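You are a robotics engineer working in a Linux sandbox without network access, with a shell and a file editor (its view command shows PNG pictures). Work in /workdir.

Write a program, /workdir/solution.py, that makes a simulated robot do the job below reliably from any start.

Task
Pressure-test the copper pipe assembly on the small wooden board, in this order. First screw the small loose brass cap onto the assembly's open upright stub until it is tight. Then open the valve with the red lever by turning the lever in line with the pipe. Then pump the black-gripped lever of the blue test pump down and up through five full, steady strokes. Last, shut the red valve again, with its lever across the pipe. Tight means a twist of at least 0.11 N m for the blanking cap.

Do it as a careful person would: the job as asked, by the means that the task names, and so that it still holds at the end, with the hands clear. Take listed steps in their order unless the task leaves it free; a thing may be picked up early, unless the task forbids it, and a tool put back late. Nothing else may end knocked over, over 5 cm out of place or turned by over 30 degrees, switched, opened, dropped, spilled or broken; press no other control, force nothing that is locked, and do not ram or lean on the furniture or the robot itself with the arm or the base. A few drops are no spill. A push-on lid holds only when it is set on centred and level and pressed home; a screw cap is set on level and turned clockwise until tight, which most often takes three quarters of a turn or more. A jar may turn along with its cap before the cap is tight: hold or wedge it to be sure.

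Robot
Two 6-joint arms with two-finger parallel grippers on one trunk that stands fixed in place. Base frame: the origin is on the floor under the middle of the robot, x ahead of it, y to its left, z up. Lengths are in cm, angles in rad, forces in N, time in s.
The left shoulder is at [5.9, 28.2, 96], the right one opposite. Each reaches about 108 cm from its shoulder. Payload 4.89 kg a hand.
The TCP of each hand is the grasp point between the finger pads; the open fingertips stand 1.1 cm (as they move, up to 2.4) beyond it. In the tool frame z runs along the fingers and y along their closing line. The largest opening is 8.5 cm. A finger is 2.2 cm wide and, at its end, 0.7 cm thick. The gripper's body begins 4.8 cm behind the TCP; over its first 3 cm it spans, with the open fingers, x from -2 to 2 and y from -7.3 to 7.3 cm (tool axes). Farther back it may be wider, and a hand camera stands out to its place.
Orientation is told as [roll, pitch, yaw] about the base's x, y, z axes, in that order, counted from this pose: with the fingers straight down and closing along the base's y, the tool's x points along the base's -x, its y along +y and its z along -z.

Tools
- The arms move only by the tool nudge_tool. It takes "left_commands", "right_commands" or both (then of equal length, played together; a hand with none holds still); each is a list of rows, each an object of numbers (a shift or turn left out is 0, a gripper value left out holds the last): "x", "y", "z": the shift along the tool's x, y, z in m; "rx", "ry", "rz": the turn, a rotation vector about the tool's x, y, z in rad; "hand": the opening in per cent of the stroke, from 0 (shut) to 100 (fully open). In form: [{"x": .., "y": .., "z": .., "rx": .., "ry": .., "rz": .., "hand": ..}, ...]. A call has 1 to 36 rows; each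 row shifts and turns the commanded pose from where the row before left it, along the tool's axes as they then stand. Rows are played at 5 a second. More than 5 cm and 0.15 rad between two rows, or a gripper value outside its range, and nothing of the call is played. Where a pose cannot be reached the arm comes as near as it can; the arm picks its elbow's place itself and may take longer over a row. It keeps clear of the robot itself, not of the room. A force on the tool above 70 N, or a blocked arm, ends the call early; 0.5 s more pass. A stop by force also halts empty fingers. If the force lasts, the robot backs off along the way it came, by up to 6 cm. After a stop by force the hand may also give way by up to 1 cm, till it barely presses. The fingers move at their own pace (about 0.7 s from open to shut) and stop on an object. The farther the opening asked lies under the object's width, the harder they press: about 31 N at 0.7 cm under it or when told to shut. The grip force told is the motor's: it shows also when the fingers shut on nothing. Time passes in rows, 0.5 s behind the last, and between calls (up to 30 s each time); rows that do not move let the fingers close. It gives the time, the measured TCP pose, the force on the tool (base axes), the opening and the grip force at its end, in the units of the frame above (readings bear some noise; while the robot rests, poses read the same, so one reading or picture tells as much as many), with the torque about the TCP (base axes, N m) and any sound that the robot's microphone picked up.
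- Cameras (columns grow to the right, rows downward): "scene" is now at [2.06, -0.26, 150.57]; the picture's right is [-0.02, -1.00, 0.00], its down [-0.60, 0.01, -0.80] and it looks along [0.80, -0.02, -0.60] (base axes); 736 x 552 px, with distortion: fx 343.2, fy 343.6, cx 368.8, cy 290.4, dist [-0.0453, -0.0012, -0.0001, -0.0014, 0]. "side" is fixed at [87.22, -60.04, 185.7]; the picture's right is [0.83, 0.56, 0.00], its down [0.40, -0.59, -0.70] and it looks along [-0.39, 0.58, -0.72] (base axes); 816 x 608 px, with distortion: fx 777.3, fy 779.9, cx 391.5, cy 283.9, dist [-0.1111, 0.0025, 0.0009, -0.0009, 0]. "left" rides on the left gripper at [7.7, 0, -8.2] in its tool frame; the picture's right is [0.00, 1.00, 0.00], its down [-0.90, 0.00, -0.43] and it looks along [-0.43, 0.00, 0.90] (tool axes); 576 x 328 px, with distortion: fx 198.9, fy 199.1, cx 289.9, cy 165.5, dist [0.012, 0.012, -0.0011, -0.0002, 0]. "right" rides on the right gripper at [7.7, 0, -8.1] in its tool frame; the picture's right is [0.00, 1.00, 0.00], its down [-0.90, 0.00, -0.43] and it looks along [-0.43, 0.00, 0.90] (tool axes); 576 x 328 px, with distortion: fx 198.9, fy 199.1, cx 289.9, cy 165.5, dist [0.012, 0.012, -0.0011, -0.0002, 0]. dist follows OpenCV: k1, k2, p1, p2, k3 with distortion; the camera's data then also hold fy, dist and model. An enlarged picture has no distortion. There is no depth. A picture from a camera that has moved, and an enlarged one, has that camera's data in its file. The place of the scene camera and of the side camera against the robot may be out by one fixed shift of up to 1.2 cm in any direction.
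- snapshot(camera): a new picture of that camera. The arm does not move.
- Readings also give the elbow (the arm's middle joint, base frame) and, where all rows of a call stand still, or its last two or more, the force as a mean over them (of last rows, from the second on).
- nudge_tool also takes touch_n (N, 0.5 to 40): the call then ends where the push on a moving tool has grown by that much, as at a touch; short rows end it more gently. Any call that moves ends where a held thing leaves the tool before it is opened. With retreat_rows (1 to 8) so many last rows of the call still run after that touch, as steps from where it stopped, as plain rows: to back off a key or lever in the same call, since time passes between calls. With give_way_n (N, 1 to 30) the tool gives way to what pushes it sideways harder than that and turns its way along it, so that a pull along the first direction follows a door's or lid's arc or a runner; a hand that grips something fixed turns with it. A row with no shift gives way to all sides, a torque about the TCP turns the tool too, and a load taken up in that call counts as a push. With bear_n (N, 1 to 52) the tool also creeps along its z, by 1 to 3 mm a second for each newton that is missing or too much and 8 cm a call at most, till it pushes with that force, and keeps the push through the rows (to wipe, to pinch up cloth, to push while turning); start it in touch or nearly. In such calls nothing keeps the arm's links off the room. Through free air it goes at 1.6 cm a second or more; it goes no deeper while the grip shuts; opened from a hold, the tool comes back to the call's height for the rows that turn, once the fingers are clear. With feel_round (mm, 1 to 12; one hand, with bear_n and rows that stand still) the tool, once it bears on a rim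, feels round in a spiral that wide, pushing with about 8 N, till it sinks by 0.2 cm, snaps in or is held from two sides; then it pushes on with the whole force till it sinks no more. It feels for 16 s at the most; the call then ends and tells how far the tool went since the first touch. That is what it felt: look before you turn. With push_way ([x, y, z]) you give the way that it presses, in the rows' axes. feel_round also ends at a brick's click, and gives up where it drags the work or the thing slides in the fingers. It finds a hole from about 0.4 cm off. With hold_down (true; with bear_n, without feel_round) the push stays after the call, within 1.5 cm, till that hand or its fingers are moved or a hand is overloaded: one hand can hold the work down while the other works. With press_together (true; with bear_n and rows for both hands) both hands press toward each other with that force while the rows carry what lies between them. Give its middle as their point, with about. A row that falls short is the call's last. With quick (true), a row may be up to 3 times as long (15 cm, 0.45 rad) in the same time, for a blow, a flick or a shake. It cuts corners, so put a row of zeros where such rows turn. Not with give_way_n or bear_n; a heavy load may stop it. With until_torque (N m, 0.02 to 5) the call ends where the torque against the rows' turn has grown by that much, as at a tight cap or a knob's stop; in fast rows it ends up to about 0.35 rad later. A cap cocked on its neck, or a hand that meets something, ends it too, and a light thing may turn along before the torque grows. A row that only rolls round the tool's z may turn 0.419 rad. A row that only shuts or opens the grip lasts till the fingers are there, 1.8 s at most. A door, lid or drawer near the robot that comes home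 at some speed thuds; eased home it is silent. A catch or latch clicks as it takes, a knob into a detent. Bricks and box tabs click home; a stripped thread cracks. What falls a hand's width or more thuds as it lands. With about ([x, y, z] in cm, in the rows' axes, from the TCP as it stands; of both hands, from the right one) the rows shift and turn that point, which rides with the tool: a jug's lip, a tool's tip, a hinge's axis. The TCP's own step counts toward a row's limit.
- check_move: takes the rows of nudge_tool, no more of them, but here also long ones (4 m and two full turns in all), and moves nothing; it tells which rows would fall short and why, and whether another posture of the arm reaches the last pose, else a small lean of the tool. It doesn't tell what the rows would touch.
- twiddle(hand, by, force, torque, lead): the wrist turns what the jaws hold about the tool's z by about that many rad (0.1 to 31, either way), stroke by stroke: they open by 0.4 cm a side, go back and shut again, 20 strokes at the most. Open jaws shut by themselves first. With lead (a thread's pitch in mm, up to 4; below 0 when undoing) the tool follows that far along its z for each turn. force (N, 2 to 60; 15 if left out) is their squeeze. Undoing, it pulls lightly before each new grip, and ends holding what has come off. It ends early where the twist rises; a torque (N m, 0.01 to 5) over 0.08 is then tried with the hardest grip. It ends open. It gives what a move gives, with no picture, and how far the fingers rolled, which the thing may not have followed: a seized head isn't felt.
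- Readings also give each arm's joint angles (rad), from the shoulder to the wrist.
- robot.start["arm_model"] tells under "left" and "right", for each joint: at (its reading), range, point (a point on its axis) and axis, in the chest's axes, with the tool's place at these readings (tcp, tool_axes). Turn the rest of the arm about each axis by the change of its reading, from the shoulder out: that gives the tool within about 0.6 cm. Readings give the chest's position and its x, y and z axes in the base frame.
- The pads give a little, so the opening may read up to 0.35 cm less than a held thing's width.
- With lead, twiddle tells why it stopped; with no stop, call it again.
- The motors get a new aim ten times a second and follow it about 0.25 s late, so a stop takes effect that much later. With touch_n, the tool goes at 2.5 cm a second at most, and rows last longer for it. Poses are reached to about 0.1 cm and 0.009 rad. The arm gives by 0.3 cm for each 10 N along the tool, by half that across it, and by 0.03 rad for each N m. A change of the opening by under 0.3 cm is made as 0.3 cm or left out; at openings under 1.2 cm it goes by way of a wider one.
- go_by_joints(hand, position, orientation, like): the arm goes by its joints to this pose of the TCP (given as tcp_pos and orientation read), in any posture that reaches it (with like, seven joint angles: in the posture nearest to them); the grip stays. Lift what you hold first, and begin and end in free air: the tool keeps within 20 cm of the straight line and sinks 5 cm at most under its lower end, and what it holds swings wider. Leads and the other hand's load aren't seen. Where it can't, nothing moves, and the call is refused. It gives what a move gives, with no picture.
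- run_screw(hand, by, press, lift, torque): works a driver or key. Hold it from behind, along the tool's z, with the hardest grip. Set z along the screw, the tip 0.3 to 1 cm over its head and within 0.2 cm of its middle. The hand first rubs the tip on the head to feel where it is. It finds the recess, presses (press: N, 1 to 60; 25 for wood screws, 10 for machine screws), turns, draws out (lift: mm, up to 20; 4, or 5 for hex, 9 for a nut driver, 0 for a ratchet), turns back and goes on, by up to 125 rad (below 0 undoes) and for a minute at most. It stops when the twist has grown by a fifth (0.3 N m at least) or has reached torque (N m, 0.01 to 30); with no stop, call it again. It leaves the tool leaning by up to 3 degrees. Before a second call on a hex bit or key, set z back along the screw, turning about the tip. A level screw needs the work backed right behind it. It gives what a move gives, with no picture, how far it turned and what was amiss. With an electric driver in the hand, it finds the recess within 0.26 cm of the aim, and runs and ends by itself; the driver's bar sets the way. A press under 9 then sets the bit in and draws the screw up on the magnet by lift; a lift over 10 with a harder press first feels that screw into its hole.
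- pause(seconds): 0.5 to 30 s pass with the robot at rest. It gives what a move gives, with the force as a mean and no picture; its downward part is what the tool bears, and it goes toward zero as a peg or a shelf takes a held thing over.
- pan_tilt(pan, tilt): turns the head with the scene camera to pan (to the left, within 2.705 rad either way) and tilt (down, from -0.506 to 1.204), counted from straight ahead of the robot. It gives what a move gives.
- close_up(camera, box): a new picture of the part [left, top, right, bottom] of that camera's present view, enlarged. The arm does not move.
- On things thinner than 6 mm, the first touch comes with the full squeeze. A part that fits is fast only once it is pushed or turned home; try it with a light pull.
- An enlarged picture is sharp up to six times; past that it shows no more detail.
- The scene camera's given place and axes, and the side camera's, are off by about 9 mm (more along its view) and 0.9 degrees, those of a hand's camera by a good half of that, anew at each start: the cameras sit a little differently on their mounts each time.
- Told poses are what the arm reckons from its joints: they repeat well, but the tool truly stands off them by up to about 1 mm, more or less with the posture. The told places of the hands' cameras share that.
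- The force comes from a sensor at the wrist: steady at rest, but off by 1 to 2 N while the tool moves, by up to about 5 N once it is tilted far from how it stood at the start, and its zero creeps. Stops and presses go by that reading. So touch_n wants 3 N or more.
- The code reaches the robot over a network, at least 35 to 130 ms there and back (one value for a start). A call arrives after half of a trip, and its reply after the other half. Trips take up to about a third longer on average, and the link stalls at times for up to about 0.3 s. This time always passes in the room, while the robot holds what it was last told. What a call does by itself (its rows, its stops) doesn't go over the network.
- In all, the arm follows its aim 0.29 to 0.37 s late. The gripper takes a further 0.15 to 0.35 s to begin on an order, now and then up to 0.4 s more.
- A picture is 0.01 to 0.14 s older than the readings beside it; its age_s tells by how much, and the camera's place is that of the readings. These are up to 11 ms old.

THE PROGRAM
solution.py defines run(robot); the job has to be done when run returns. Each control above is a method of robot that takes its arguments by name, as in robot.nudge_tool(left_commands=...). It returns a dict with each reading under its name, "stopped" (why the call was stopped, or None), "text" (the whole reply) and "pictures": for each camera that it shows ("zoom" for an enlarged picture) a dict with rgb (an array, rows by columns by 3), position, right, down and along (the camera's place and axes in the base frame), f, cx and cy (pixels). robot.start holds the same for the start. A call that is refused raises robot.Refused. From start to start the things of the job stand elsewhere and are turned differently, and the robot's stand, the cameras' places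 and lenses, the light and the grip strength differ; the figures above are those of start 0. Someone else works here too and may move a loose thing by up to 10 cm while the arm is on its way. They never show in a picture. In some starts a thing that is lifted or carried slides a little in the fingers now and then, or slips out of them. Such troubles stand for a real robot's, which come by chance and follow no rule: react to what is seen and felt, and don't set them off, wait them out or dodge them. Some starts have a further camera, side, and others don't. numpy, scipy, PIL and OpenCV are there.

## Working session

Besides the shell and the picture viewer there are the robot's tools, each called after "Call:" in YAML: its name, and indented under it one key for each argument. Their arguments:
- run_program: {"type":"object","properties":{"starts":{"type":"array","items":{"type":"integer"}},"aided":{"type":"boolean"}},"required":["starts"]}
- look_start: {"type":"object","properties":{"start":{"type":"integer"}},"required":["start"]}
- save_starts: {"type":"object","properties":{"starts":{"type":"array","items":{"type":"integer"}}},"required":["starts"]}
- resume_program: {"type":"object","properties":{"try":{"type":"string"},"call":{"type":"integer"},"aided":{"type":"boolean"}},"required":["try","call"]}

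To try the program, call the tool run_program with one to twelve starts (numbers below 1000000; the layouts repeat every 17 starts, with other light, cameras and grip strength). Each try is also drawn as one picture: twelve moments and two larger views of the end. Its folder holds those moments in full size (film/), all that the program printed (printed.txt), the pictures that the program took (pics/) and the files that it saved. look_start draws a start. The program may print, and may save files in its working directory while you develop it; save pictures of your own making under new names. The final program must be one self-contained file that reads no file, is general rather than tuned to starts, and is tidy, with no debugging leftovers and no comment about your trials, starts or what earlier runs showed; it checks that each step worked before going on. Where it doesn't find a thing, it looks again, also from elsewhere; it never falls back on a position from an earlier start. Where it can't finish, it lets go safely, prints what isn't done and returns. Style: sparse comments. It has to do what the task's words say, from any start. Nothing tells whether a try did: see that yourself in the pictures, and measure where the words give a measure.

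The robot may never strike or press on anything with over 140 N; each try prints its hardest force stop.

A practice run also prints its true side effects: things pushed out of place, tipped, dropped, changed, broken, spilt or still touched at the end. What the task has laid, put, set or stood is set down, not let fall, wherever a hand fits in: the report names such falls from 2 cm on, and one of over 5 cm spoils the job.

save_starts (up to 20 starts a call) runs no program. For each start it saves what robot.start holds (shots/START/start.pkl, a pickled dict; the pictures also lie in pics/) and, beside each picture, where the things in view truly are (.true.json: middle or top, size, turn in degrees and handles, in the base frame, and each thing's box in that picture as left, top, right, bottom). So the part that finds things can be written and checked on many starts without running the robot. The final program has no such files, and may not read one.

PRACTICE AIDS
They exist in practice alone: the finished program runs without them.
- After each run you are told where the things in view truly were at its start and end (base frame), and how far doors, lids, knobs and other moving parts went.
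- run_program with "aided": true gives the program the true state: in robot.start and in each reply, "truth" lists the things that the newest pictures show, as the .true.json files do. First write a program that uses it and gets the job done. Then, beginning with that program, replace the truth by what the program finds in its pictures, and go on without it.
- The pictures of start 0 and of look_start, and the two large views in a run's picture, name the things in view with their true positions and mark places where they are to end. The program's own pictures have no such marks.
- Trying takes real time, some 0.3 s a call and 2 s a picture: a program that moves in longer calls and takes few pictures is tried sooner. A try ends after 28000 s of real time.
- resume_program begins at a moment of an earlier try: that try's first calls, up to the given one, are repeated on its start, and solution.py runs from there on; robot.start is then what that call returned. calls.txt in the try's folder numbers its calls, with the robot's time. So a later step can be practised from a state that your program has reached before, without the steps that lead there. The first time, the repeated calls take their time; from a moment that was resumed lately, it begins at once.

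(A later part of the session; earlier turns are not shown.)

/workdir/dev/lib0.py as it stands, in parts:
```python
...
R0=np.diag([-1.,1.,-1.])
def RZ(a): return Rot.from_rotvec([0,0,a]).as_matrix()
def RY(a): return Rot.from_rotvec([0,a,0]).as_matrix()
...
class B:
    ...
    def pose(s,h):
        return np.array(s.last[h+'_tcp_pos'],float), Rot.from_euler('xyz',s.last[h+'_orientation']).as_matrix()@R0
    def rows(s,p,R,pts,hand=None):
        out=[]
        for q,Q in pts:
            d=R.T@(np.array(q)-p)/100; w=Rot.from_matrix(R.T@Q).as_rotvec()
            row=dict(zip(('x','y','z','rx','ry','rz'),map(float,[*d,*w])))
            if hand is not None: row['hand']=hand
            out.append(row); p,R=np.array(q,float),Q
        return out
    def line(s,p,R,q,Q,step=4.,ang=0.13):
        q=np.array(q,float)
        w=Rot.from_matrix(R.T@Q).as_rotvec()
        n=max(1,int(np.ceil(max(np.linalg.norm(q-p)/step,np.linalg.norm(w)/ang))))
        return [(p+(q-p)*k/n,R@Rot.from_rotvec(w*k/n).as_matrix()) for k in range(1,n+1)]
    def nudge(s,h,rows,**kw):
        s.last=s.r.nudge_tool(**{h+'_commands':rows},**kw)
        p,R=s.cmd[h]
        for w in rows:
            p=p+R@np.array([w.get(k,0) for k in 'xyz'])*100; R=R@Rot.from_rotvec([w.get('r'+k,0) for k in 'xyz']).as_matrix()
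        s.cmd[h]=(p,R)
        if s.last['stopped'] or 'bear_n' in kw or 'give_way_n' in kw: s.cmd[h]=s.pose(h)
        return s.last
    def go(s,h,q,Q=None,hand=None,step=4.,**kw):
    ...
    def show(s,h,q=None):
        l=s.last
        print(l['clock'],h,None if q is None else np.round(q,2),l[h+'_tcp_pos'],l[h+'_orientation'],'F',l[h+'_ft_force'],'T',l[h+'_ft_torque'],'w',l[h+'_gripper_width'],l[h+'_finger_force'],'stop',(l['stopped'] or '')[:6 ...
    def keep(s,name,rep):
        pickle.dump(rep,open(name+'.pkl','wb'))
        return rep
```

```bash
cd /workdir; cat dev/lib0.py > solution.py; cat >> solution.py <<'E'
def cap(r):
    print('   >>',[(t['centre'],t.get('yaw'),t.get('tilt')) for t in r.get('truth',[]) if t['name'] in('blanking cap',)],[l for l in r['text'].split('\n') if l.startswith('heard')])
def run(robot):
    b=B(robot)
    stub=np.array([75,24,101.])
    G=RZ(np.radians(90))@R0
    b.go('left',stub+[0.1,0.1,5],G)
    b.go('left',stub+[0.1,0.1,1],G,step=0.3,touch_n=4)
    b.nudge('left',[{'rz':np.pi/16}]*16,bear_n=6,until_torque=0.2); b.show('left'); cap(robot.snapshot(camera='left'))
    p,R=b.cmd['left']
    b.go('left',p+[0,0,0.3],R); b.go('left',p,R)
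    b.nudge('left',[{'hand':55}]); b.show('left')
    b.nudge('left',[{'rz':-np.pi/8}]*8); b.show('left')
    b.nudge('left',[{'hand':0}]); b.show('left')
    b.nudge('left',[{'rz':2.8/16}]*16,bear_n=6,until_torque=0.2); b.show('left');  cap(robot.snapshot(camera='left'))
    b.nudge('left',[{'rz':0.02}]*30,until_torque=0.2); b.show('left');  cap(robot.snapshot(camera='left'))
    b.nudge('left',[{}]*3); b.show('left')
    for k in range(4):
        b.nudge('left',[{'rz':0.01},{},{}]); b.show('left'); cap(b.last)
    cap(robot.snapshot(camera='left'))
    b.nudge('left',[{'rz':-0.04},{},{}]); b.show('left'); cap(b.last)
    b.nudge('left',[{'z':-0.003},{},{}]); b.show('left'); cap(b.last)
    b.nudge('left',[{'hand':55}]); b.show('left')
    b.go('left',stub+[0,0,10]);cap(robot.snapshot(camera='left'))
E
```

```text
(no output)
```

Call:
resume_program:
  try: "003_start0"
  call: 8
  aided: true

```text
start 0: the program ran to its end; ended at 45 s after 24 calls; force stops 0; side effects: none; picture: runs/006_start0/film.png
truly, at the start (base frame, cm): test manifold middle [74.0, 11.5, 95.5], turned -90.0 degrees; test line valve middle [71.7, 3.0, 98.1], turned to 0.0 degrees (shut 0.0, open 90.0); test pump lever middle [71.3, -30.0, 121.9], turned to -0.0 degrees (shut 0.0, open 30.0); pipe bender lever middle [65.6, 43.1, 96.7], turned to 0.0 degrees (shut 0.0, open 130.0); release valve middle [70.0, 10.6, 98.1], turned to 0.0 degrees (shut 0.0, open 90.0); blanking cap middle [61.0, 10.0, 91.2], turned 180.0 degrees; last length of the copper pipe middle [60.0, 57.2, 90.5], turned to -0.0 degrees (shut 0.0, open 45.0)
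truly, at the end (base frame, cm): test manifold middle [74.0, 11.5, 95.5], turned -90.0 degrees; test line valve middle [71.7, 3.0, 98.1], turned to 0.0 degrees (shut 0.0, open 90.0); test pump lever middle [71.3, -30.0, 121.9], turned to -0.0 degrees (shut 0.0, open 30.0); blanking cap middle [75.0, 24.0, 102.2], turned -120.0 degrees; release valve middle [70.0, 10.6, 98.1], turned to 0.0 degrees (shut 0.0, open 90.0); pipe bender lever middle [65.6, 43.1, 96.7], turned to 0.0 degrees (shut 0.0, open 130.0); last length of the copper pipe middle [60.0, 57.2, 90.5], turned to -0.0 degrees (shut 0.0, open 45.0)
truly, parts that move: test line valve turns from 0 (shut) to 90 (open) degrees: 0 at the start, 0 to 0 on the way, 0 at the end; test pump lever turns from 0 (shut) to 30 (open) degrees: -0 at the start, -0 to -0 on the way, -0 at the end; pipe bender lever turns from 0 (shut) to 130 (open) degrees: 0 at the start, 0 to 0 on the way, 0 at the end; release valve turns from 0 (shut) to 90 (open) degrees: 0 at the start, 0 to 0 on the way, 0 at the end; last length of the copper pipe turns from 0 (shut) to 45 (open) degrees: -0 at the start, -0 to -0 on the way, -0 at the end; spanners drawer slides from 0 (shut) to 360 (open) mm: 0 at the start, 0 to 0 on the way, 0 at the end; third length of the copper pipe turns from 0 (shut) to 45 (open) degrees: -0 at the start, -0 to -0 on the way, -0 at the end
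0, 0)] []
17.7 left [ 75.03  23.97 104.39] [75.03, 23.97, 104.09] [0.0, -0.003, -1.569] F [-4.0, -5.3, -1.3] T [0.01, -0.06, 0.04] w 2.76 30.8 stop  
18.6 left [ 75.03  23.97 104.09] [75.03, 23.97, 104.09] [0.002, -0.003, -1.569] F [-3.8, -5.2, 4.0] T [-0.08, 0.09, 0.01] w 2.76 30.4 stop  
20.3 left None [75.03, 23.96, 104.09] [0.002, -0.003, -1.569] F [0.4, 0.1, 0.2] T [-0.03, 0.06, 0.02] w 4.63 0.1 stop  
22.6 left None [75.14, 24.14, 103.89] [0.003, -0.003, 1.574] F [-0.2, -0.1, 0.5] T [0.0, -0.03, 0.02] w 4.63 0.0 stop  
24.1 left None [75.02, 24.14, 103.89] [0.005, -0.003, 1.573] F [-3.3, -0.1, 0.6] T [0.05, 0.06, 0.01] w 2.76 30.8 stop  
28.0 left None [75.09, 23.81, 103.72] [0.002, -0.003, -1.229] F [-1.1, -6.9, 4.8] T [-0.2, -0.17, 0.1] w 2.76 30.9 stop  
   >> [([75.0, 24.0, 102.3], -100.0, 0)] []
33.3 left None [75.02, 23.81, 103.69] [0.003, -0.004, -1.585] F [0.1, 0.3, 0.2] T [-0.03, -0.01, -0.08] w 2.8 31.0 stop stopped in row 20 (left hand): the torque grew by the amount 
   >> [([75.0, 24.0, 102.2], -120.0, 0)] []
34.6 left None [75.02, 23.81, 103.69] [0.003, -0.004, -1.585] F [0.4, 0.6, -0.1] T [-0.03, 0.03, -0.09] w 2.8 30.6 stop  
35.9 left None [75.01, 23.81, 103.69] [0.003, -0.004, -1.585] F [0.5, 0.3, -0.3] T [-0.03, 0.06, 0.0] w 2.8 30.8 stop  
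   >> [([75.0, 24.0, 102.2], -120.0, 0)] []
37.2 left None [75.01, 23.81, 103.69] [0.004, -0.004, -1.587] F [0.3, 0.1, -0.4] T [-0.06, 0.05, 0.59] w 2.8 31.3 stop  
   >> [([75.0, 24.0, 102.2], -120.0, 0)] []
38.5 left None [75.02, 23.82, 103.69] [0.002, -0.004, -1.594] F [0.3, 0.0, -0.3] T [-0.05, 0.04, 0.6] w 2.8 30.8 stop  
   >> [([75.0, 24.0, 102.2], -120.0, 0)] []
39.8 left None [75.02, 23.82, 103.69] [0.002, -0.003, -1.597] F [0.3, 0.1, 0.1] T [-0.05, 0.06, 0.69] w 2.8 31.2 stop  
   >> [([75.0, 24.0, 102.2], -120.0, 0)] []
   >> [([75.0, 24.0, 102.2], -120.0, 0)] []
41.1 left None [75.02, 23.81, 103.69] [0.002, -0.004, -1.585] F [0.4, -0.1, -0.1] T [-0.03, 0.04, -0.16] w 2.8 31.3 stop  
   >> [([75.0, 24.0, 102.2], -120.0, 0)] []
42.4 left None [75.02, 23.81, 103.69] [0.0, -0.004, -1.583] F [-0.5, -0.1, -7.7] T [-0.03, -0.01, -0.12] w 2.8 30.7 stop  
   >> [([75.0, 24.0, 102.3], -120.0, 0)] []
44.1 left None [75.02, 23.81, 103.7] [0.002, -0.004, -1.583] F [0.8, -0.4, -0.1] T [0.05, 0.12, 0.01] w 4.63 0.0 stop  
45.2 left [ 75.  24. 111.] [75.06, 24.05, 110.97] [0.002, -0.004, -1.583] F [-0.5, -0.3, -0.2] T [0.02, -0.06, 0.01] w 4.68 0.0 stop  
   >> [([75.0, 24.0, 102.2], -120.0, 0)] []
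```

```bash
cd /workdir; cat runs/006_start0/printed.txt | cut -c1-200
```

```text
10.7 left [ 75.1  24.1 106. ] [75.12, 24.09, 105.99] [0.002, 0.0, 1.567] F [0.2, -0.6, 0.0] T [0.06, 0.01, 0.01] w 2.76 30.5 stop  
12.9 left [ 75.1  24.1 102. ] [75.02, 24.01, 104.3] [0.002, 0.002, 1.567] F [-0.4, -3.1, 0.9] T [-0.03, 0.01, 0.03] w 2.76 30.7 stop stopped in row 8 (left hand): the force on the tool changed  
16.8 left None [75.03, 23.97, 104.09] [0.002, -0.003, -1.567] F [-3.7, -5.0, 4.2] T [-0.05, 0.15, 0.05] w 2.76 30.8 stop  
   >> [([75.0, 24.0, 102.4], 60.0, 0)] []
17.7 left [ 75.03  23.97 104.39] [75.03, 23.97, 104.09] [0.0, -0.003, -1.569] F [-4.0, -5.3, -1.3] T [0.01, -0.06, 0.04] w 2.76 30.8 stop  
18.6 left [ 75.03  23.97 104.09] [75.03, 23.97, 104.09] [0.002, -0.003, -1.569] F [-3.8, -5.2, 4.0] T [-0.08, 0.09, 0.01] w 2.76 30.4 stop  
20.3 left None [75.03, 23.96, 104.09] [0.002, -0.003, -1.569] F [0.4, 0.1, 0.2] T [-0.03, 0.06, 0.02] w 4.63 0.1 stop  
22.6 left None [75.14, 24.14, 103.89] [0.003, -0.003, 1.574] F [-0.2, -0.1, 0.5] T [0.0, -0.03, 0.02] w 4.63 0.0 stop  
24.1 left None [75.02, 24.14, 103.89] [0.005, -0.003, 1.573] F [-3.3, -0.1, 0.6] T [0.05, 0.06, 0.01] w 2.76 30.8 stop  
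28.0 left None [75.09, 23.81, 103.72] [0.002, -0.003, -1.229] F [-1.1, -6.9, 4.8] T [-0.2, -0.17, 0.1] w 2.76 30.9 stop  
   >> [([75.0, 24.0, 102.3], -100.0, 0)] []
33.3 left None [75.02, 23.81, 103.69] [0.003, -0.004, -1.585] F [0.1, 0.3, 0.2] T [-0.03, -0.01, -0.08] w 2.8 31.0 stop stopped in row 20 (left hand): the torque grew by the amount 
   >> [([75.0, 24.0, 102.2], -120.0, 0)] []
34.6 left None [75.02, 23.81, 103.69] [0.003, -0.004, -1.585] F [0.4, 0.6, -0.1] T [-0.03, 0.03, -0.09] w 2.8 30.6 stop  
35.9 left None [75.01, 23.81, 103.69] [0.003, -0.004, -1.585] F [0.5, 0.3, -0.3] T [-0.03, 0.06, 0.0] w 2.8 30.8 stop  
   >> [([75.0, 24.0, 102.2], -120.0, 0)] []
37.2 left None [75.01, 23.81, 103.69] [0.004, -0.004, -1.587] F [0.3, 0.1, -0.4] T [-0.06, 0.05, 0.59] w 2.8 31.3 stop  
   >> [([75.0, 24.0, 102.2], -120.0, 0)] []
38.5 left None [75.02, 23.82, 103.69] [0.002, -0.004, -1.594] F [0.3, 0.0, -0.3] T [-0.05, 0.04, 0.6] w 2.8 30.8 stop  
   >> [([75.0, 24.0, 102.2], -120.0, 0)] []
39.8 left None [75.02, 23.82, 103.69] [0.002, -0.003, -1.597] F [0.3, 0.1, 0.1] T [-0.05, 0.06, 0.69] w 2.8 31.2 stop  
   >> [([75.0, 24.0, 102.2], -120.0, 0)] []
   >> [([75.0, 24.0, 102.2], -120.0, 0)] []
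41.1 left None [75.02, 23.81, 103.69] [0.002, -0.004, -1.585] F [0.4, -0.1, -0.1] T [-0.03, 0.04, -0.16] w 2.8 31.3 stop  
   >> [([75.0, 24.0, 102.2], -120.0, 0)] []
42.4 left None [75.02, 23.81, 103.69] [0.0, -0.004, -1.583] F [-0.5, -0.1, -7.7] T [-0.03, -0.01, -0.12] w 2.8 30.7 stop  
   >> [([75.0, 24.0, 102.3], -120.0, 0)] []
44.1 left None [75.02, 23.81, 103.7] [0.002, -0.004, -1.583] F [0.8, -0.4, -0.1] T [0.05, 0.12, 0.01] w 4.63 0.0 stop  
45.2 left [ 75.  24. 111.] [75.06, 24.05, 110.97] [0.002, -0.004, -1.583] F [-0.5, -0.3, -0.2] T [0.02, -0.06, 0.01] w 4.68 0.0 stop  
   >> [([75.0, 24.0, 102.2], -120.0, 0)] []
```

```bash
cd /workdir; cat dev/lib0.py > dev/collect.py; cat >> dev/collect.py <<'E'
CAM=np.array([7.7,0,-8.15]); AIM=np.array([-0.22,0,0.975])
def K(p): return np.array([[p['f'],0,p['cx']],[0,p.get('fy',p['f']),p['cy']],[0,0,1.]])
def proj(p,P):
    P=np.atleast_2d(P)-p['position']; C=np.stack([P@p['right'],P@p['down'],P@p['along']],1)
    return cv2.projectPoints(C,np.zeros(3),np.zeros(3),K(p),np.array(p.get('dist',np.zeros(5)),float))[0][:,0]
def run(robot):
    b=B(robot); rng=np.random.default_rng()
    base=dict(robot.start['pictures'])
    T={}
    def upd(r):
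        for t in r.get('truth',[]):
            if t['name']=='blanking cap' and (t['name'] not in T or np.abs(np.array(t['centre'])-T[t['name']]['centre']).max()>0.05 or t['tilt']!=0):
                print('      cap',r['clock'],t['centre'],t['yaw'],t['tilt'],'rel',np.round(b.pose('left')[1].T@(t['centre']-b.pose('left')[0]),2))
            T[t['name']]=t
    upd(robot.start)
    def shot(name,cam,pts=None,m=1.15):
        if pts is None:
            r=robot.snapshot(camera=cam); base[cam]=r['pictures'][cam]
        else:
            p=dict(base[cam]); H,W=p['rgb'].shape[:2]
            if cam in('left','right'):
                q,R=b.pose(cam); p.update(position=q+R@CAM,right=R@[0,1,0],down=R@[-.903,0,-.43],along=R@[-.43,0,.903])
            uv=proj(p,pts); c=(uv.min(0)+uv.max(0))/2; w=min(W,max(np.ptp(uv[:,0])*m,np.ptp(uv[:,1])*m*W/H,W/6)); h=w*H/W
            l=np.clip(c[0]-w/2,0,W-w); t=np.clip(c[1]-h/2,0,H-h)
            r=robot.close_up(camera=cam,box=[int(l),int(t),int(l+w),int(t+h)])
        upd(r); r['T']=dict(T); b.keep(name,r)
    def cube(c,a,bb=None,cc=None):
        bb=bb or a; cc=cc or a
        return np.array(c)+np.array([[i*a,j*bb,k*cc] for i in(-1,1) for j in(-1,1) for k in(-1,1)])
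    def view(h,t,d,yaw,lean=(0,0),hand=100):
        R=Rot.from_rotvec([*np.radians(lean),0]).as_matrix()@RZ(np.radians(yaw))@R0
        b.go(h,t+rng.normal(0,.3,3)-R@(AIM*d+CAM),R,hand=hand)
    piv=np.array(T['test line valve']['pivot']); pp=np.array(T['test pump lever']['pivot']); ph=np.array(T['test pump lever']['handles'][0])
    stub=piv+[0,21,3.6]; mid=piv+[-2,10,0]
    shot('s0','scene'); 
    shot('s1','scene',cube(mid+[-4,0,-3],16,20,4))
    shot('s2','scene',cube(pp+[-15,0,-5],18,10,17))
    man=cube(mid,7,13,2)
    view('left',mid+[-4,0,0],32,0); shot('m0','left')
    view('left',mid,28,0,(0,-20)); shot('m1','left',man)
    view('left',mid,28,-60,(-15,0)); shot('m2','left',man)
    view('left',mid,28,60,(15,0)); shot('m3','left',man)
    for k,y in enumerate((90,-90)):
        b.go('left',stub+[0,0,6],RZ(np.radians(y))@R0); shot('t%d'%k,'left',cube(stub,3))
    for k in range(4):
        b.go('left',stub+[-8,-8,9],R0); shot('c0','left')
        cap=np.array(T['blanking cap']['centre']); cy=(T['blanking cap']['yaw']+30+30)%60-30
        if abs(cy+30)<1: cy=30
        G=RZ(np.radians(cy))@R0
        b.go('left',cap+[0,0,14],G); shot('c1','left',cube(cap,5))
        if np.linalg.norm(cap-T['blanking cap']['centre'])>.3: continue
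        b.go('left',cap+[0,0,6],G,hand=65); shot('c2','left',cube(cap,3))
        if np.linalg.norm(cap-T['blanking cap']['centre'])>.3: continue
        b.go('left',cap+[0,0,1.6],G,step=2); shot('c3','left',cube(cap,2.2))
        if np.linalg.norm(cap-T['blanking cap']['centre'])>.3: continue
        b.nudge('left',[{'hand':0}]); b.show('left'); shot('h0','left',cube(cap,2.2))
        G2=RZ(np.radians(90))@R0
        b.go('left',cap+[0,0,15],G); shot('h1','left',cube(b.pose('left')[0]-[0,0,1.6],2.2))
        if b.last['stopped'] or b.last['left_gripper_width']<2: b.nudge('left',[{'hand':100}]); continue
        b.go('left',stub+[0,0,6],G2); shot('h2','left',cube(b.pose('left')[0]-[0,0,1.6],2.2))
        if b.last['stopped'] or b.last['left_gripper_width']<2: b.nudge('left',[{'hand':100}]); continue
        break
    off=np.array(T['blanking cap']['centre'])-b.pose('left')[0]; off[2]=0
    b.go('left',stub-off+[0,0,5],G2)
    b.go('left',stub-off+[0,0,1],G2,step=0.3,touch_n=4); shot('h3','left',cube(b.pose('left')[0]-[0,0,1.6],2.2))
    for k in range(4):
        b.nudge('left',[{'rz':np.pi/16}]*16,bear_n=6,until_torque=0.25); b.show('left'); st=b.last['stopped']; n=b.last
        b.nudge('left',[{'hand':55}])
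        if st: break
        b.nudge('left',[{'rz':-np.pi/8}]*8); b.nudge('left',[{'hand':0}])
    b.go('left',stub+[0,0,8]); b.go('left',stub+[0,0,8],R0); shot('h4','left',cube(stub,4))
    def vp(a): return piv+RZ(a)@[-4.5,0,0]+[0,0,2.5],RZ(a)@R0
    def valve(a0,a1,name):
        p,R=vp(np.radians(a0)); b.go('left',p+[0,0,9],R,hand=45); b.cmd['left']=b.pose('left'); shot(name+'a','left',cube(piv,8,8,1))
        b.go('left',p,R,step=2); b.nudge('left',[{'hand':0}]); b.show('left')
        b.nudge('left',b.rows(p,R,[vp(np.radians(a)) for a in np.linspace(a0,a1,16)[1:]])); b.show('left')
        b.nudge('left',[{'hand':45}]); b.go('left',b.cmd['left'][0]+[0,0,9]); shot(name+'b','left',cube(piv,8,8,1))
    valve(0,90,'v0')
    b.go('left',[55,28,120],R0)
    lev=np.vstack([cube(ph+[-6,0,2.5],2),cube(pp,3)]); t=ph+[6,0,-2.5]
    view('right',t,30,0); shot('p0','right')
    view('right',t,28,-70,(-15,0)); shot('p1','right',lev)
    view('right',t,28,70,(15,0)); shot('p2','right',lev)
    view('right',t,28,0,(0,-25)); shot('p3','right',lev)
    def hp(a):
        Q=RY(-a); return pp+Q@(ph-pp),Q@R0
    b.go('right',ph+[0,0,10],R0,hand=80); b.cmd['right']=b.pose('right')
    b.go('right',ph,R0,step=2); b.nudge('right',[{'hand':0}]); b.show('right')
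    for k in range(5):
        for a0,a1 in ((0,30),(30,0)):
            p,R=b.cmd['right']
            b.nudge('right',b.rows(p,R,[hp(np.radians(a0+(a1-a0)*(1-np.cos(u))/2)) for u in np.linspace(0,np.pi,15)[1:]])); b.show('right')
    b.nudge('right',[{'hand':80}]); b.go('right',ph+[0,0,10],R0); shot('p4','right',lev); b.go('right',[45,-28,140],R0)
    shot('p5','scene',cube(pp+[0,0,4],5))
    valve(90,0,'v1')
    b.go('left',[55,28,120],R0)
E
cp dev/collect.py solution.py
```

```text
(no output)
```

Call:
run_program:
  starts: [1,2,4]
  aided: true

```text
start 1: the program crashed; ended at 56 s after 51 calls; force stops 1, the hardest at 84 N; side effects: test cap is still touched; picture: runs/007_start1/film.png
truly, at the start (base frame, cm): test manifold middle [79.0, 6.5, 95.5], turned -90.0 degrees; test line valve middle [76.7, -2.0, 98.1], turned to 0.0 degrees (shut 0.0, open 90.0); test pump lever middle [76.3, -35.0, 121.9], turned to -0.0 degrees (shut 0.0, open 30.0); pipe bender lever middle [70.6, 38.1, 96.7], turned to 0.0 degrees (shut 0.0, open 130.0); release valve middle [75.0, 5.6, 98.1], turned to 0.0 degrees (shut 0.0, open 90.0); blanking cap middle [66.0, 5.0, 91.2], turned 180.0 degrees
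truly, at the end (base frame, cm): test manifold middle [79.0, 6.5, 95.5], turned -90.0 degrees; test line valve middle [76.7, -2.0, 98.1], turned to 0.0 degrees (shut 0.0, open 90.0); test pump lever middle [76.3, -35.0, 121.9], turned to -0.0 degrees (shut 0.0, open 30.0); blanking cap middle [66.4, 4.3, 91.2], turned -179.0 degrees; release valve middle [75.0, 5.6, 98.1], turned to 0.0 degrees (shut 0.0, open 90.0); spanners drawer middle [76.9, -1.0, 70.7], slid to 0.0 (shut 0.0, open 36.0); pipe bender lever middle [70.6, 38.1, 96.7], turned to 0.0 degrees (shut 0.0, open 130.0)
truly, parts that move: test line valve turns from 0 (shut) to 90 (open) degrees: 0 at the start, 0 to 0 on the way, 0 at the end; test pump lever turns from 0 (shut) to 30 (open) degrees: -0 at the start, -0 to -0 on the way, -0 at the end; pipe bender lever turns from 0 (shut) to 130 (open) degrees: 0 at the start, 0 to 0 on the way, 0 at the end; release valve turns from 0 (shut) to 90 (open) degrees: 0 at the start, 0 to 0 on the way, 0 at the end; spanners drawer slides from 0 (shut) to 360 (open) mm: 0 at the start, 0 to 0 on the way, 0 at the end
] F [5.4, 1.0, 13.7] T [0.02, 0.05, -0.02] w 0.0 31.6 stop  
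27.1 left [ 66.    5.  106.2] [87.14, 18.47, 106.63] [0.086, 0.002, 2.962] F [-0.3, 0.6, -0.5] T [-0.09, -0.03, -0.01] w 0.0 31.8 stop  
31.1 left [ 72.  11. 110.] [78.71, 18.15, 110.69] [0.072, 0.044, 2.44] F [0.1, 0.8, 0.9] T [-0.09, 0.04, -0.01] w 8.51 0.0 stop  
33.0 left [ 66.    5.  105.2] [87.08, 18.37, 105.82] [0.085, -0.002, 2.96] F [-0.3, 0.0, 0.6] T [0.01, -0.06, -0.01] w 8.51 0.1 stop  
35.0 left [66.   5.  97.2] [87.01, 17.8, 97.76] [0.085, -0.002, 2.958] F [-0.1, 0.2, 0.4] T [0.0, -0.02, -0.02] w 5.53 0.1 stop  
36.6 left [66.   5.  92.8] [86.93, 17.52, 93.55] [0.087, -0.002, 2.948] F [-2.3, 1.1, 4.1] T [-0.09, 0.0, -0.05] w 5.53 0.7 stop  
38.8 left None [87.1, 17.6, 94.21] [0.087, 0.007, 2.95] F [0.8, 0.2, 0.7] T [0.01, -0.02, 0.0] w 0.0 28.1 stop stopped in row 1 (left hand): the held thing left the tool;  
41.1 left [ 66.    5.  106.2] [81.06, 13.8, 98.53] [0.016, 0.049, 2.082] F [3.6, -0.8, 6.3] T [0.12, -0.08, -0.03] w 0.0 28.3 stop stopped in row 8 (left hand): the force on the tool passed i 
48.2 left [ 72.  11. 110.] [72.84, 11.01, 109.15] [0.0, -0.01, 0.044] F [0.4, 0.7, -0.3] T [-0.08, 0.07, -0.01] w 8.48 0.1 stop  
50.1 left [ 66.    5.  105.2] [67.09, 4.8, 104.29] [-0.003, -0.007, 0.569] F [0.1, 0.2, 0.5] T [-0.03, 0.04, 0.0] w 8.48 0.0 stop  
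51.5 left [66.   5.  97.2] [67.18, 4.77, 96.35] [-0.004, -0.006, 0.567] F [0.2, 0.2, 0.6] T [-0.03, 0.03, -0.02] w 5.6 0.0 stop  
53.0 left [66.   5.  92.8] [67.25, 4.74, 91.99] [-0.004, -0.006, 0.567] F [0.1, 0.0, 3.2] T [0.06, 0.09, -0.01] w 5.6 0.4 stop  
55.6 left None [67.19, 4.8, 92.4] [0.0, -0.002, 0.567] F [-1.2, 1.7, 12.0] T [-0.07, 0.16, -0.03] w 2.81 39.1 stop  
Traceback (most recent call last):
  File "solution.py", line 103, in run
    b.nudge('left',[{'hand':0}]); b.show('left'); shot('h0','left',cube(cap,2.2))
                                                  ~~~~^^^^^^^^^^^^^^^^^^^^^^^^^^^
  File "solution.py", line 73, in shot
    upd(r); r['T']=dict(T); b.keep(name,r)
    ~~~^^^
  File "solution.py", line 60, in upd
    print('      cap',r['clock'],t['centre'],t['yaw'],t['tilt'],'rel',np.round(b.pose('left')[1].T@(t['centre']-b.pose('left')[0]),2))
                      ~^^^^^^^^^
KeyError: 'clock'

start 2: the program crashed; ended at 4 s after 5 calls; force stops 0; side effects: none; picture: runs/007_start2/film.png
truly, at the start (base frame, cm): test manifold middle [74.0, 6.5, 95.5], turned -90.0 degrees; test line valve middle [71.7, -2.0, 98.1], turned to 0.0 degrees (shut 0.0, open 90.0); test pump lever middle [71.3, -35.0, 121.9], turned to -0.0 degrees (shut 0.0, open 30.0)
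truly, at the end (base frame, cm): test manifold middle [74.0, 6.5, 95.5], turned -90.0 degrees; test line valve middle [71.7, -2.0, 98.1], turned to 0.0 degrees (shut 0.0, open 90.0); test pump lever middle [71.3, -35.0, 121.9], turned to -0.0 degrees (shut 0.0, open 30.0); release valve middle [70.0, 5.6, 98.1], turned to 0.0 degrees (shut 0.0, open 90.0); blanking cap middle [61.0, 5.0, 91.2], turned 180.0 degrees; pipe bender lever middle [65.6, 38.1, 96.7], turned to 0.0 degrees (shut 0.0, open 130.0); spanner middle [103.0, 5.0, 148.4], turned -70.0 degrees
truly, parts that move: test line valve turns from 0 (shut) to 90 (open) degrees: 0 at the start, 0 to 0 on the way, 0 at the end; test pump lever turns from 0 (shut) to 30 (open) degrees: -0 at the start, -0 to -0 on the way, -0 at the end; release valve turns from 0 (shut) to 90 (open) degrees: 0 at the start, 0 to 0 on the way, 0 at the end; pipe bender lever turns from 0 (shut) to 130 (open) degrees: 0 at the start, 0 to 0 on the way, 0 at the end
3.5 left [ 69.74   7.52 120.35] [69.71, 7.47, 120.43] [-0.001, -0.002, 0.0] F [-0.9, 0.3, 0.2] T [-0.06, -0.13, 0.01] w 8.5 0.1 stop  
Traceback (most recent call last):
  File "solution.py", line 86, in run
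    view('left',mid+[-4,0,0],32,0); shot('m0','left')
                                    ~~~~^^^^^^^^^^^^^
  File "solution.py", line 73, in shot
    upd(r); r['T']=dict(T); b.keep(name,r)
    ~~~^^^
  File "solution.py", line 60, in upd
    print('      cap',r['clock'],t['centre'],t['yaw'],t['tilt'],'rel',np.round(b.pose('left')[1].T@(t['centre']-b.pose('left')[0]),2))
                      ~^^^^^^^^^
KeyError: 'clock'

start 4: the program crashed; ended at 4 s after 5 calls; force stops 0; side effects: none; picture: runs/007_start4/film.png
truly, at the start (base frame, cm): test manifold middle [79.0, 16.5, 95.5], turned -90.0 degrees; test line valve middle [76.7, 8.0, 98.1], turned to 0.0 degrees (shut 0.0, open 90.0); test pump lever middle [76.3, -25.0, 121.9], turned to -0.0 degrees (shut 0.0, open 30.0)
truly, at the end (base frame, cm): test manifold middle [79.0, 16.5, 95.5], turned -90.0 degrees; test line valve middle [76.7, 8.0, 98.1], turned to 0.0 degrees (shut 0.0, open 90.0); test pump lever middle [76.3, -25.0, 121.9], turned to -0.0 degrees (shut 0.0, open 30.0); release valve middle [75.0, 15.6, 98.1], turned to 0.0 degrees (shut 0.0, open 90.0); blanking cap middle [66.0, 15.0, 91.2], turned 180.0 degrees; pipe bender lever middle [70.6, 48.1, 96.7], turned to 0.0 degrees (shut 0.0, open 130.0); spanner middle [108.0, 15.0, 148.4], turned -70.0 degrees
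truly, parts that move: test line valve turns from 0 (shut) to 90 (open) degrees: 0 at the start, 0 to 0 on the way, 0 at the end; test pump lever turns from 0 (shut) to 30 (open) degrees: -0 at the start, -0 to -0 on the way, -0 at the end; release valve turns from 0 (shut) to 90 (open) degrees: 0 at the start, 0 to 0 on the way, 0 at the end; pipe bender lever turns from 0 (shut) to 130 (open) degrees: 0 at the start, 0 to 0 on the way, 0 at the end
3.6 left [ 74.97  17.79 120.33] [74.94, 17.88, 120.33] [0.0, 0.002, -0.002] F [-0.5, -0.5, 0.6] T [0.05, -0.06, 0.0] w 8.52 0.2 stop  
Traceback (most recent call last):
  File "solution.py", line 86, in run
    view('left',mid+[-4,0,0],32,0); shot('m0','left')
                                    ~~~~^^^^^^^^^^^^^
  File "solution.py", line 73, in shot
    upd(r); r['T']=dict(T); b.keep(name,r)
    ~~~^^^
  File "solution.py", line 60, in upd
    print('      cap',r['clock'],t['centre'],t['yaw'],t['tilt'],'rel',np.round(b.pose('left')[1].T@(t['centre']-b.pose('left')[0]),2))
                      ~^^^^^^^^^
KeyError: 'clock'
```

```bash
cd /workdir; head -16 runs/007_start1/printed.txt | cut -c1-220; head -24 runs/007_start1/calls.txt | tr '\n' ';'
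```

```text
      cap 0.0 [66.0, 5.0, 91.2] 180.0 0 rel [-14.74 -23.16  31.79]
3.2 left [ 74.42   7.85 120.92] [74.45, 7.85, 120.85] [0.0, 0.0, 0.0] F [0.1, 1.0, -0.2] T [-0.14, 0.02, -0.02] w 8.51 0.1 stop  
5.0 left [ 72.58   7.73 115.47] [72.6, 7.74, 115.52] [0.002, -0.346, 0.002] F [0.3, 0.7, 0.5] T [-0.11, 0.05, -0.04] w 8.51 0.1 stop  
7.7 left [ 79.12  11.83 115.88] [79.15, 11.88, 115.86] [-0.133, -0.225, -1.032] F [0.1, 0.0, 0.3] T [0.03, 0.02, -0.02] w 8.51 0.1 stop  
11.5 left [ 79.03   3.96 115.81] [78.91, 5.96, 115.67] [0.072, -0.18, 0.539] F [0.1, 0.5, 0.4] T [-0.07, 0.01, -0.02] w 8.51 0.2 stop  
13.4 left [ 80.  19. 107.] [86.88, 17.94, 105.85] [-0.025, 0.07, 1.065] F [0.2, -0.4, 0.3] T [0.07, 0.03, -0.02] w 8.51 0.1 stop  
17.5 left [ 80.  19. 107.] [86.93, 18.1, 105.86] [0.077, 0.002, 2.959] F [0.1, -0.2, 0.3] T [0.02, 0.02, -0.02] w 8.51 0.0 stop  
18.7 left [ 72.  11. 110.] [86.95, 18.17, 105.85] [0.077, 0.002, 2.957] F [1.1, 0.4, 0.6] T [-0.06, 0.17, -0.04] w 8.51 0.0 stop  
19.8 left [ 66.    5.  105.2] [87.06, 18.39, 105.75] [0.085, 0.003, 2.957] F [0.5, -0.3, 0.0] T [0.05, 0.07, -0.01] w 8.51 0.1 stop  
21.9 left [66.   5.  97.2] [86.99, 17.81, 97.77] [0.085, 0.003, 2.957] F [0.5, 0.3, 1.5] T [-0.02, 0.09, -0.02] w 5.53 0.1 stop  
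23.4 left [66.   5.  92.8] [86.96, 17.55, 93.55] [0.088, 0.002, 2.948] F [-0.1, 1.3, 3.3] T [-0.15, 0.1, -0.02] w 5.56 0.2 stop  
25.4 left None [87.09, 17.53, 94.2] [0.086, 0.012, 2.953] F [5.4, 1.0, 13.7] T [0.02, 0.05, -0.02] w 0.0 31.6 stop  
27.1 left [ 66.    5.  106.2] [87.14, 18.47, 106.63] [0.086, 0.002, 2.962] F [-0.3, 0.6, -0.5] T [-0.09, -0.03, -0.01] w 0.0 31.8 stop  
31.1 left [ 72.  11. 110.] [78.71, 18.15, 110.69] [0.072, 0.044, 2.44] F [0.1, 0.8, 0.9] T [-0.09, 0.04, -0.01] w 8.51 0.0 stop  
33.0 left [ 66.    5.  105.2] [87.08, 18.37, 105.82] [0.085, -0.002, 2.96] F [-0.3, 0.0, 0.6] T [0.01, -0.06, -0.01] w 8.51 0.1 stop  
35.0 left [66.   5.  97.2] [87.01, 17.8, 97.76] [0.085, -0.002, 2.958] F [-0.1, 0.2, 0.4] T [0.0, -0.02, -0.02] w 5.53 0.1 stop  
1 0.1 s snapshot;2 0.3 s close_up;3 0.5 s close_up;4 3.2 s nudge_tool;5 3.3 s snapshot;6 5.0 s nudge_tool;7 5.1 s close_up;8 7.7 s nudge_tool;9 7.8 s close_up;10 11.5 s nudge_tool;11 11.6 s close_up;12 13.4 s nudge_tool;13 13.6 s close_up;14 17.5 s nudge_tool;15 17.7 s close_up;16 18.7 s nudge_tool;17 18.9 s snapshot;18 19.8 s nudge_tool;19 20.0 s close_up;20 21.9 s nudge_tool;21 22.0 s close_up;22 23.4 s nudge_tool;23 23.6 s close_up;24 25.4 s nudge_tool;
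```

```bash
cd /workdir; cat dev/lib0.py > solution.py; cat >> solution.py <<'E'
def run(robot):
    b=B(robot)
    R=Rot.from_rotvec([*np.radians((15,0)),0]).as_matrix()@RZ(np.radians(60))@R0
    p,Q=b.pose('left')
    rows=b.rows(p,Q,b.line(p,Q,[79.03,3.96,115.81],R))
    r=robot.check_move(left_commands=rows); print(r['text']); print({k:v for k,v in r.items() if k!='text'})
    r=b.go('left',[79.03,3.96,115.81],R); print(r['text']); print(list(r))
    r=robot.check_move(left_commands=[{'z':-0.05}]); print(r['text']); print({k:v for k,v in r.items() if k!='text'})
    robot.snapshot(camera='side')
E
```

```text
(no output)
```

Call:
resume_program:
  try: "007_start1"
  call: 8

```text
start 1: the program ran to its end; ended at 12 s after 4 calls; force stops 0; side effects: none; picture: runs/008_start1/film.png
truly, at the start (base frame, cm): test manifold middle [79.0, 6.5, 95.5], turned -90.0 degrees; test line valve middle [76.7, -2.0, 98.1], turned to 0.0 degrees (shut 0.0, open 90.0); test pump lever middle [76.3, -35.0, 121.9], turned to -0.0 degrees (shut 0.0, open 30.0); pipe bender lever middle [70.6, 38.1, 96.7], turned to 0.0 degrees (shut 0.0, open 130.0); release valve middle [75.0, 5.6, 98.1], turned to 0.0 degrees (shut 0.0, open 90.0); blanking cap middle [66.0, 5.0, 91.2], turned 180.0 degrees
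truly, at the end (base frame, cm): test manifold middle [79.0, 6.5, 95.5], turned -90.0 degrees; test line valve middle [76.7, -2.0, 98.1], turned to 0.0 degrees (shut 0.0, open 90.0); test pump lever middle [76.3, -35.0, 121.9], turned to -0.0 degrees (shut 0.0, open 30.0); release valve middle [75.0, 5.6, 98.1], turned to 0.0 degrees (shut 0.0, open 90.0); blanking cap middle [66.0, 5.0, 91.2], turned 180.0 degrees; pipe bender lever middle [70.6, 38.1, 96.7], turned to 0.0 degrees (shut 0.0, open 130.0); spanner middle [108.0, 5.0, 148.4], turned -70.0 degrees
truly, parts that move: test line valve turns from 0 (shut) to 90 (open) degrees: 0 at the start, 0 to 0 on the way, 0 at the end; test pump lever turns from 0 (shut) to 30 (open) degrees: -0 at the start, -0 to -0 on the way, -0 at the end; pipe bender lever turns from 0 (shut) to 130 (open) degrees: 0 at the start, 0 to 0 on the way, 0 at the end; release valve turns from 0 (shut) to 90 (open) degrees: 0 at the start, 0 to 0 on the way, 0 at the end
es with the tool turned by [-0.262, -0.436, -0.122] rad about the base axes)
{'stopped': None, 'left hand would fall short': 'row 14, 15, 16, 17 (row 14: joint 3 at its end (1 is at the shoulder); short by 0.4 cm and 0.087 rad; no clear posture reaches the last pose from here; it does with the tool turned by [-0.262, -0.436, -0.122] rad about the base axes)', 'pictures': {}}
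11.4 left [ 79.03   3.96 115.81] [78.88, 5.87, 115.71] [0.073, -0.182, 0.536] F [0.4, 0.9, 0.0] T [-0.13, 0.03, 0.0] w 8.51 0.1 stop  
clock: 11.4
left_tcp_pos: [78.88, 5.87, 115.71]
left_orientation: [0.073, -0.182, 0.536]
left_ft_force: [0.4, 0.9, 0.0]
left_ft_torque: [-0.13, 0.03, 0.0]
left_gripper_width: 8.51
left_finger_force: 0.1
left_joint angles: [0.351, 0.986, 0.0, 0.066, 1.11, 1.758, 0.887]
left_elbow: [39.01, 29.19, 119.48]
left hand out of reach, approached as far as the arm can: row 14 (row 14: joint 3 at its end (1 is at the shoulder); short by 0.4 cm and 0.087 rad)
right_tcp_pos: [33.41, -19.77, 147.61]
right_orientation: [0.002, 0.0, -0.002]
right_ft_force: [-0.4, 0.0, 0.3]
right_ft_torque: [-0.01, -0.04, -0.01]
right_gripper_width: 8.51
right_finger_force: 0.1
right_joint angles: [0.29, 0.049, 0.0, 0.503, 0.552, 1.569, 0.291]
right_elbow: [7.81, -40.71, 138.4]
left joints allow a turn about the tool's z of: [3.84, -2.094]
chest position: [0.01, 0.01, 96.0]
chest axes: [[1.0, 0.0, 0.0], [0.0, 1.0, 0.0], [0.0, 0.0, 1.0]]
head pan, tilt: [-0.096, 0.414]
['stopped', 'text', 'clock', 'left_tcp_pos', 'left_orientation', 'left_ft_force', 'left_ft_torque', 'left_gripper_width', 'left_finger_force', 'left_joint angles', 'left_elbow', 'left hand out of reach, approached as far as the arm can', 'right_tcp_pos', 'right_orientation', 'right_ft_force', 'right_ft_torque', 'right_gripper_width', 'right_finger_force', 'right_joint angles', 'right_elbow', "left joints allow a turn about the tool's z of", 'chest position', 'chest axes', 'head pan, tilt', 'pictures']
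left hand would fall short: row 1 (row 1: joint 3 at its end (1 is at the shoulder); short by 4.6 cm and 0.0 rad; no clear posture reaches the last pose from here; it does with the tool turned by [-0.436, -0.262, -0.087] rad about the base axes)
{'stopped': None, 'left hand would fall short': 'row 1 (row 1: joint 3 at its end (1 is at the shoulder); short by 4.6 cm and 0.0 rad; no clear posture reaches the last pose from here; it does with the tool turned by [-0.436, -0.262, -0.087] rad about the base axes)', 'pictures': {}}
```

```bash
cd /workdir; cat runs/008_start1/printed.txt | cut -c1-500 | head -20; ls runs/008_start1/pics
```

```text
left hand would fall short: row 14, 15, 16, 17 (row 14: joint 3 at its end (1 is at the shoulder); short by 0.4 cm and 0.087 rad; no clear posture reaches the last pose from here; it does with the tool turned by [-0.262, -0.436, -0.122] rad about the base axes)
{'stopped': None, 'left hand would fall short': 'row 14, 15, 16, 17 (row 14: joint 3 at its end (1 is at the shoulder); short by 0.4 cm and 0.087 rad; no clear posture reaches the last pose from here; it does with the tool turned by [-0.262, -0.436, -0.122] rad about the base axes)', 'pictures': {}}
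11.4 left [ 79.03   3.96 115.81] [78.88, 5.87, 115.71] [0.073, -0.182, 0.536] F [0.4, 0.9, 0.0] T [-0.13, 0.03, 0.0] w 8.51 0.1 stop  
clock: 11.4
left_tcp_pos: [78.88, 5.87, 115.71]
left_orientation: [0.073, -0.182, 0.536]
left_ft_force: [0.4, 0.9, 0.0]
left_ft_torque: [-0.13, 0.03, 0.0]
left_gripper_width: 8.51
left_finger_force: 0.1
left_joint angles: [0.351, 0.986, 0.0, 0.066, 1.11, 1.758, 0.887]
left_elbow: [39.01, 29.19, 119.48]
left hand out of reach, approached as far as the arm can: row 14 (row 14: joint 3 at its end (1 is at the shoulder); short by 0.4 cm and 0.087 rad)
right_tcp_pos: [33.41, -19.77, 147.61]
right_orientation: [0.002, 0.0, -0.002]
right_ft_force: [-0.4, 0.0, 0.3]
right_ft_torque: [-0.01, -0.04, -0.01]
right_gripper_width: 8.51
right_finger_force: 0.1
right_joint angles: [0.29, 0.049, 0.0, 0.503, 0.552, 1.569, 0.291]
015_side.json
015_side.png
```

```bash
cd /workdir; python3 - <<'E'
s=open('dev/lib0.py').read()
s=s.replace("if s.last['stopped'] or 'bear_n'","if any('out of reach' in k for k in s.last): print('OUT OF REACH'); s.cmd[h]=s.pose(h)\n        if s.last['stopped'] or 'bear_n'")
open('dev/lib0.py','w').write(s)
c=open('dev/collect.py').read(); c=s+c[c.index('CAM=np.array'):]
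c=c.replace("r['clock'],t['centre']","b.last['clock'],t['centre']")
c=c.replace("""        R=Rot.from_rotvec([*np.radians(lean),0]).as_matrix()@RZ(np.radians(yaw))@R0
""","""        R=leanR(h,t,*lean)@RZ(np.radians(yaw))@R0
""")
c=c.replace("    def view(","""    def leanR(h,t,a,side=0):
        d=np.array([6,35 if h=='left' else -35,0])-t; d[2]=0; d=RZ(np.radians(side))@d/np.linalg.norm(d)
        return Rot.from_rotvec(np.cross([0,0,1],d)*np.radians(a)).as_matrix()
    def view(""")
c=c.replace("32,0); shot('m0'","32,0,(10,0)); shot('m0'").replace("28,0,(0,-20))","26,0,(30,0))").replace("28,-60,(-15,0))","26,-60,(15,0))").replace("28,60,(15,0))","26,60,(20,0))")
c=c.replace("view('right',t,30,0);","view('right',t,30,0,(25,0));").replace("28,-70,(-15,0))","26,-50,(35,-35))").replace("28,70,(15,0))","26,50,(35,35))").replace("view('right',t,28,0,(0,-25)); shot('p3','right',lev)","view('right',t,20,0,(12,0)); shot('p3','right',lev)")
c=c.replace("return pp+Q@(ph-pp),Q@R0","return pp+Q@(ph-pp),Q@GP").replace("    def hp(a):","    GP=RY(-np.radians(10))@R0\n    def hp(a):")
c=c.replace("b.go('right',ph+[0,0,10],R0","b.go('right',ph-7*GP[:,2],GP").replace("b.go('right',ph,R0","b.go('right',ph,GP")
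a=c.index("    def vp(a)"); e=c.index("    valve(0,90")
c=c[:a]+"""    def vp(a,side=0): return piv+RZ(a)@[-5,side,0]+[0,0,2.5],leanR('left',piv,12)@RZ(a)@R0
    def valve(a0,a1,name):
        sg=np.sign(a1-a0)
        p,R=vp(np.radians(a0)); b.go('left',p-6*R[:,2],R,hand=30); b.cmd['left']=b.pose('left'); shot(name+'a','left',cube(piv,8,8,1))
        b.go('left',p,R,step=2); gap=(b.last['left_gripper_width']-1.6)/2
        b.nudge('left',b.rows(p,R,[vp(np.radians(a),-sg*gap) for a in np.linspace(a0,a1-sg*8,16)[1:]])); b.show('left')
        p,R=b.cmd['left']
        b.nudge('left',b.rows(p,R,[vp(np.radians(a),-sg*gap) for a in np.linspace(a1-sg*8,a1+sg*8,13)[1:]]),touch_n=6); b.show('left')
        p,R=vp(np.radians(a1)); b.go('left',p,R); b.go('left',p-6*R[:,2],R); shot(name+'b','left',cube(piv,8,8,1)); print('valve',T['test line valve']['now'])
"""+c[e:]
open('dev/collect.py','w').write(c)
E
cp dev/collect.py solution.py
```

```text
(no output)
```

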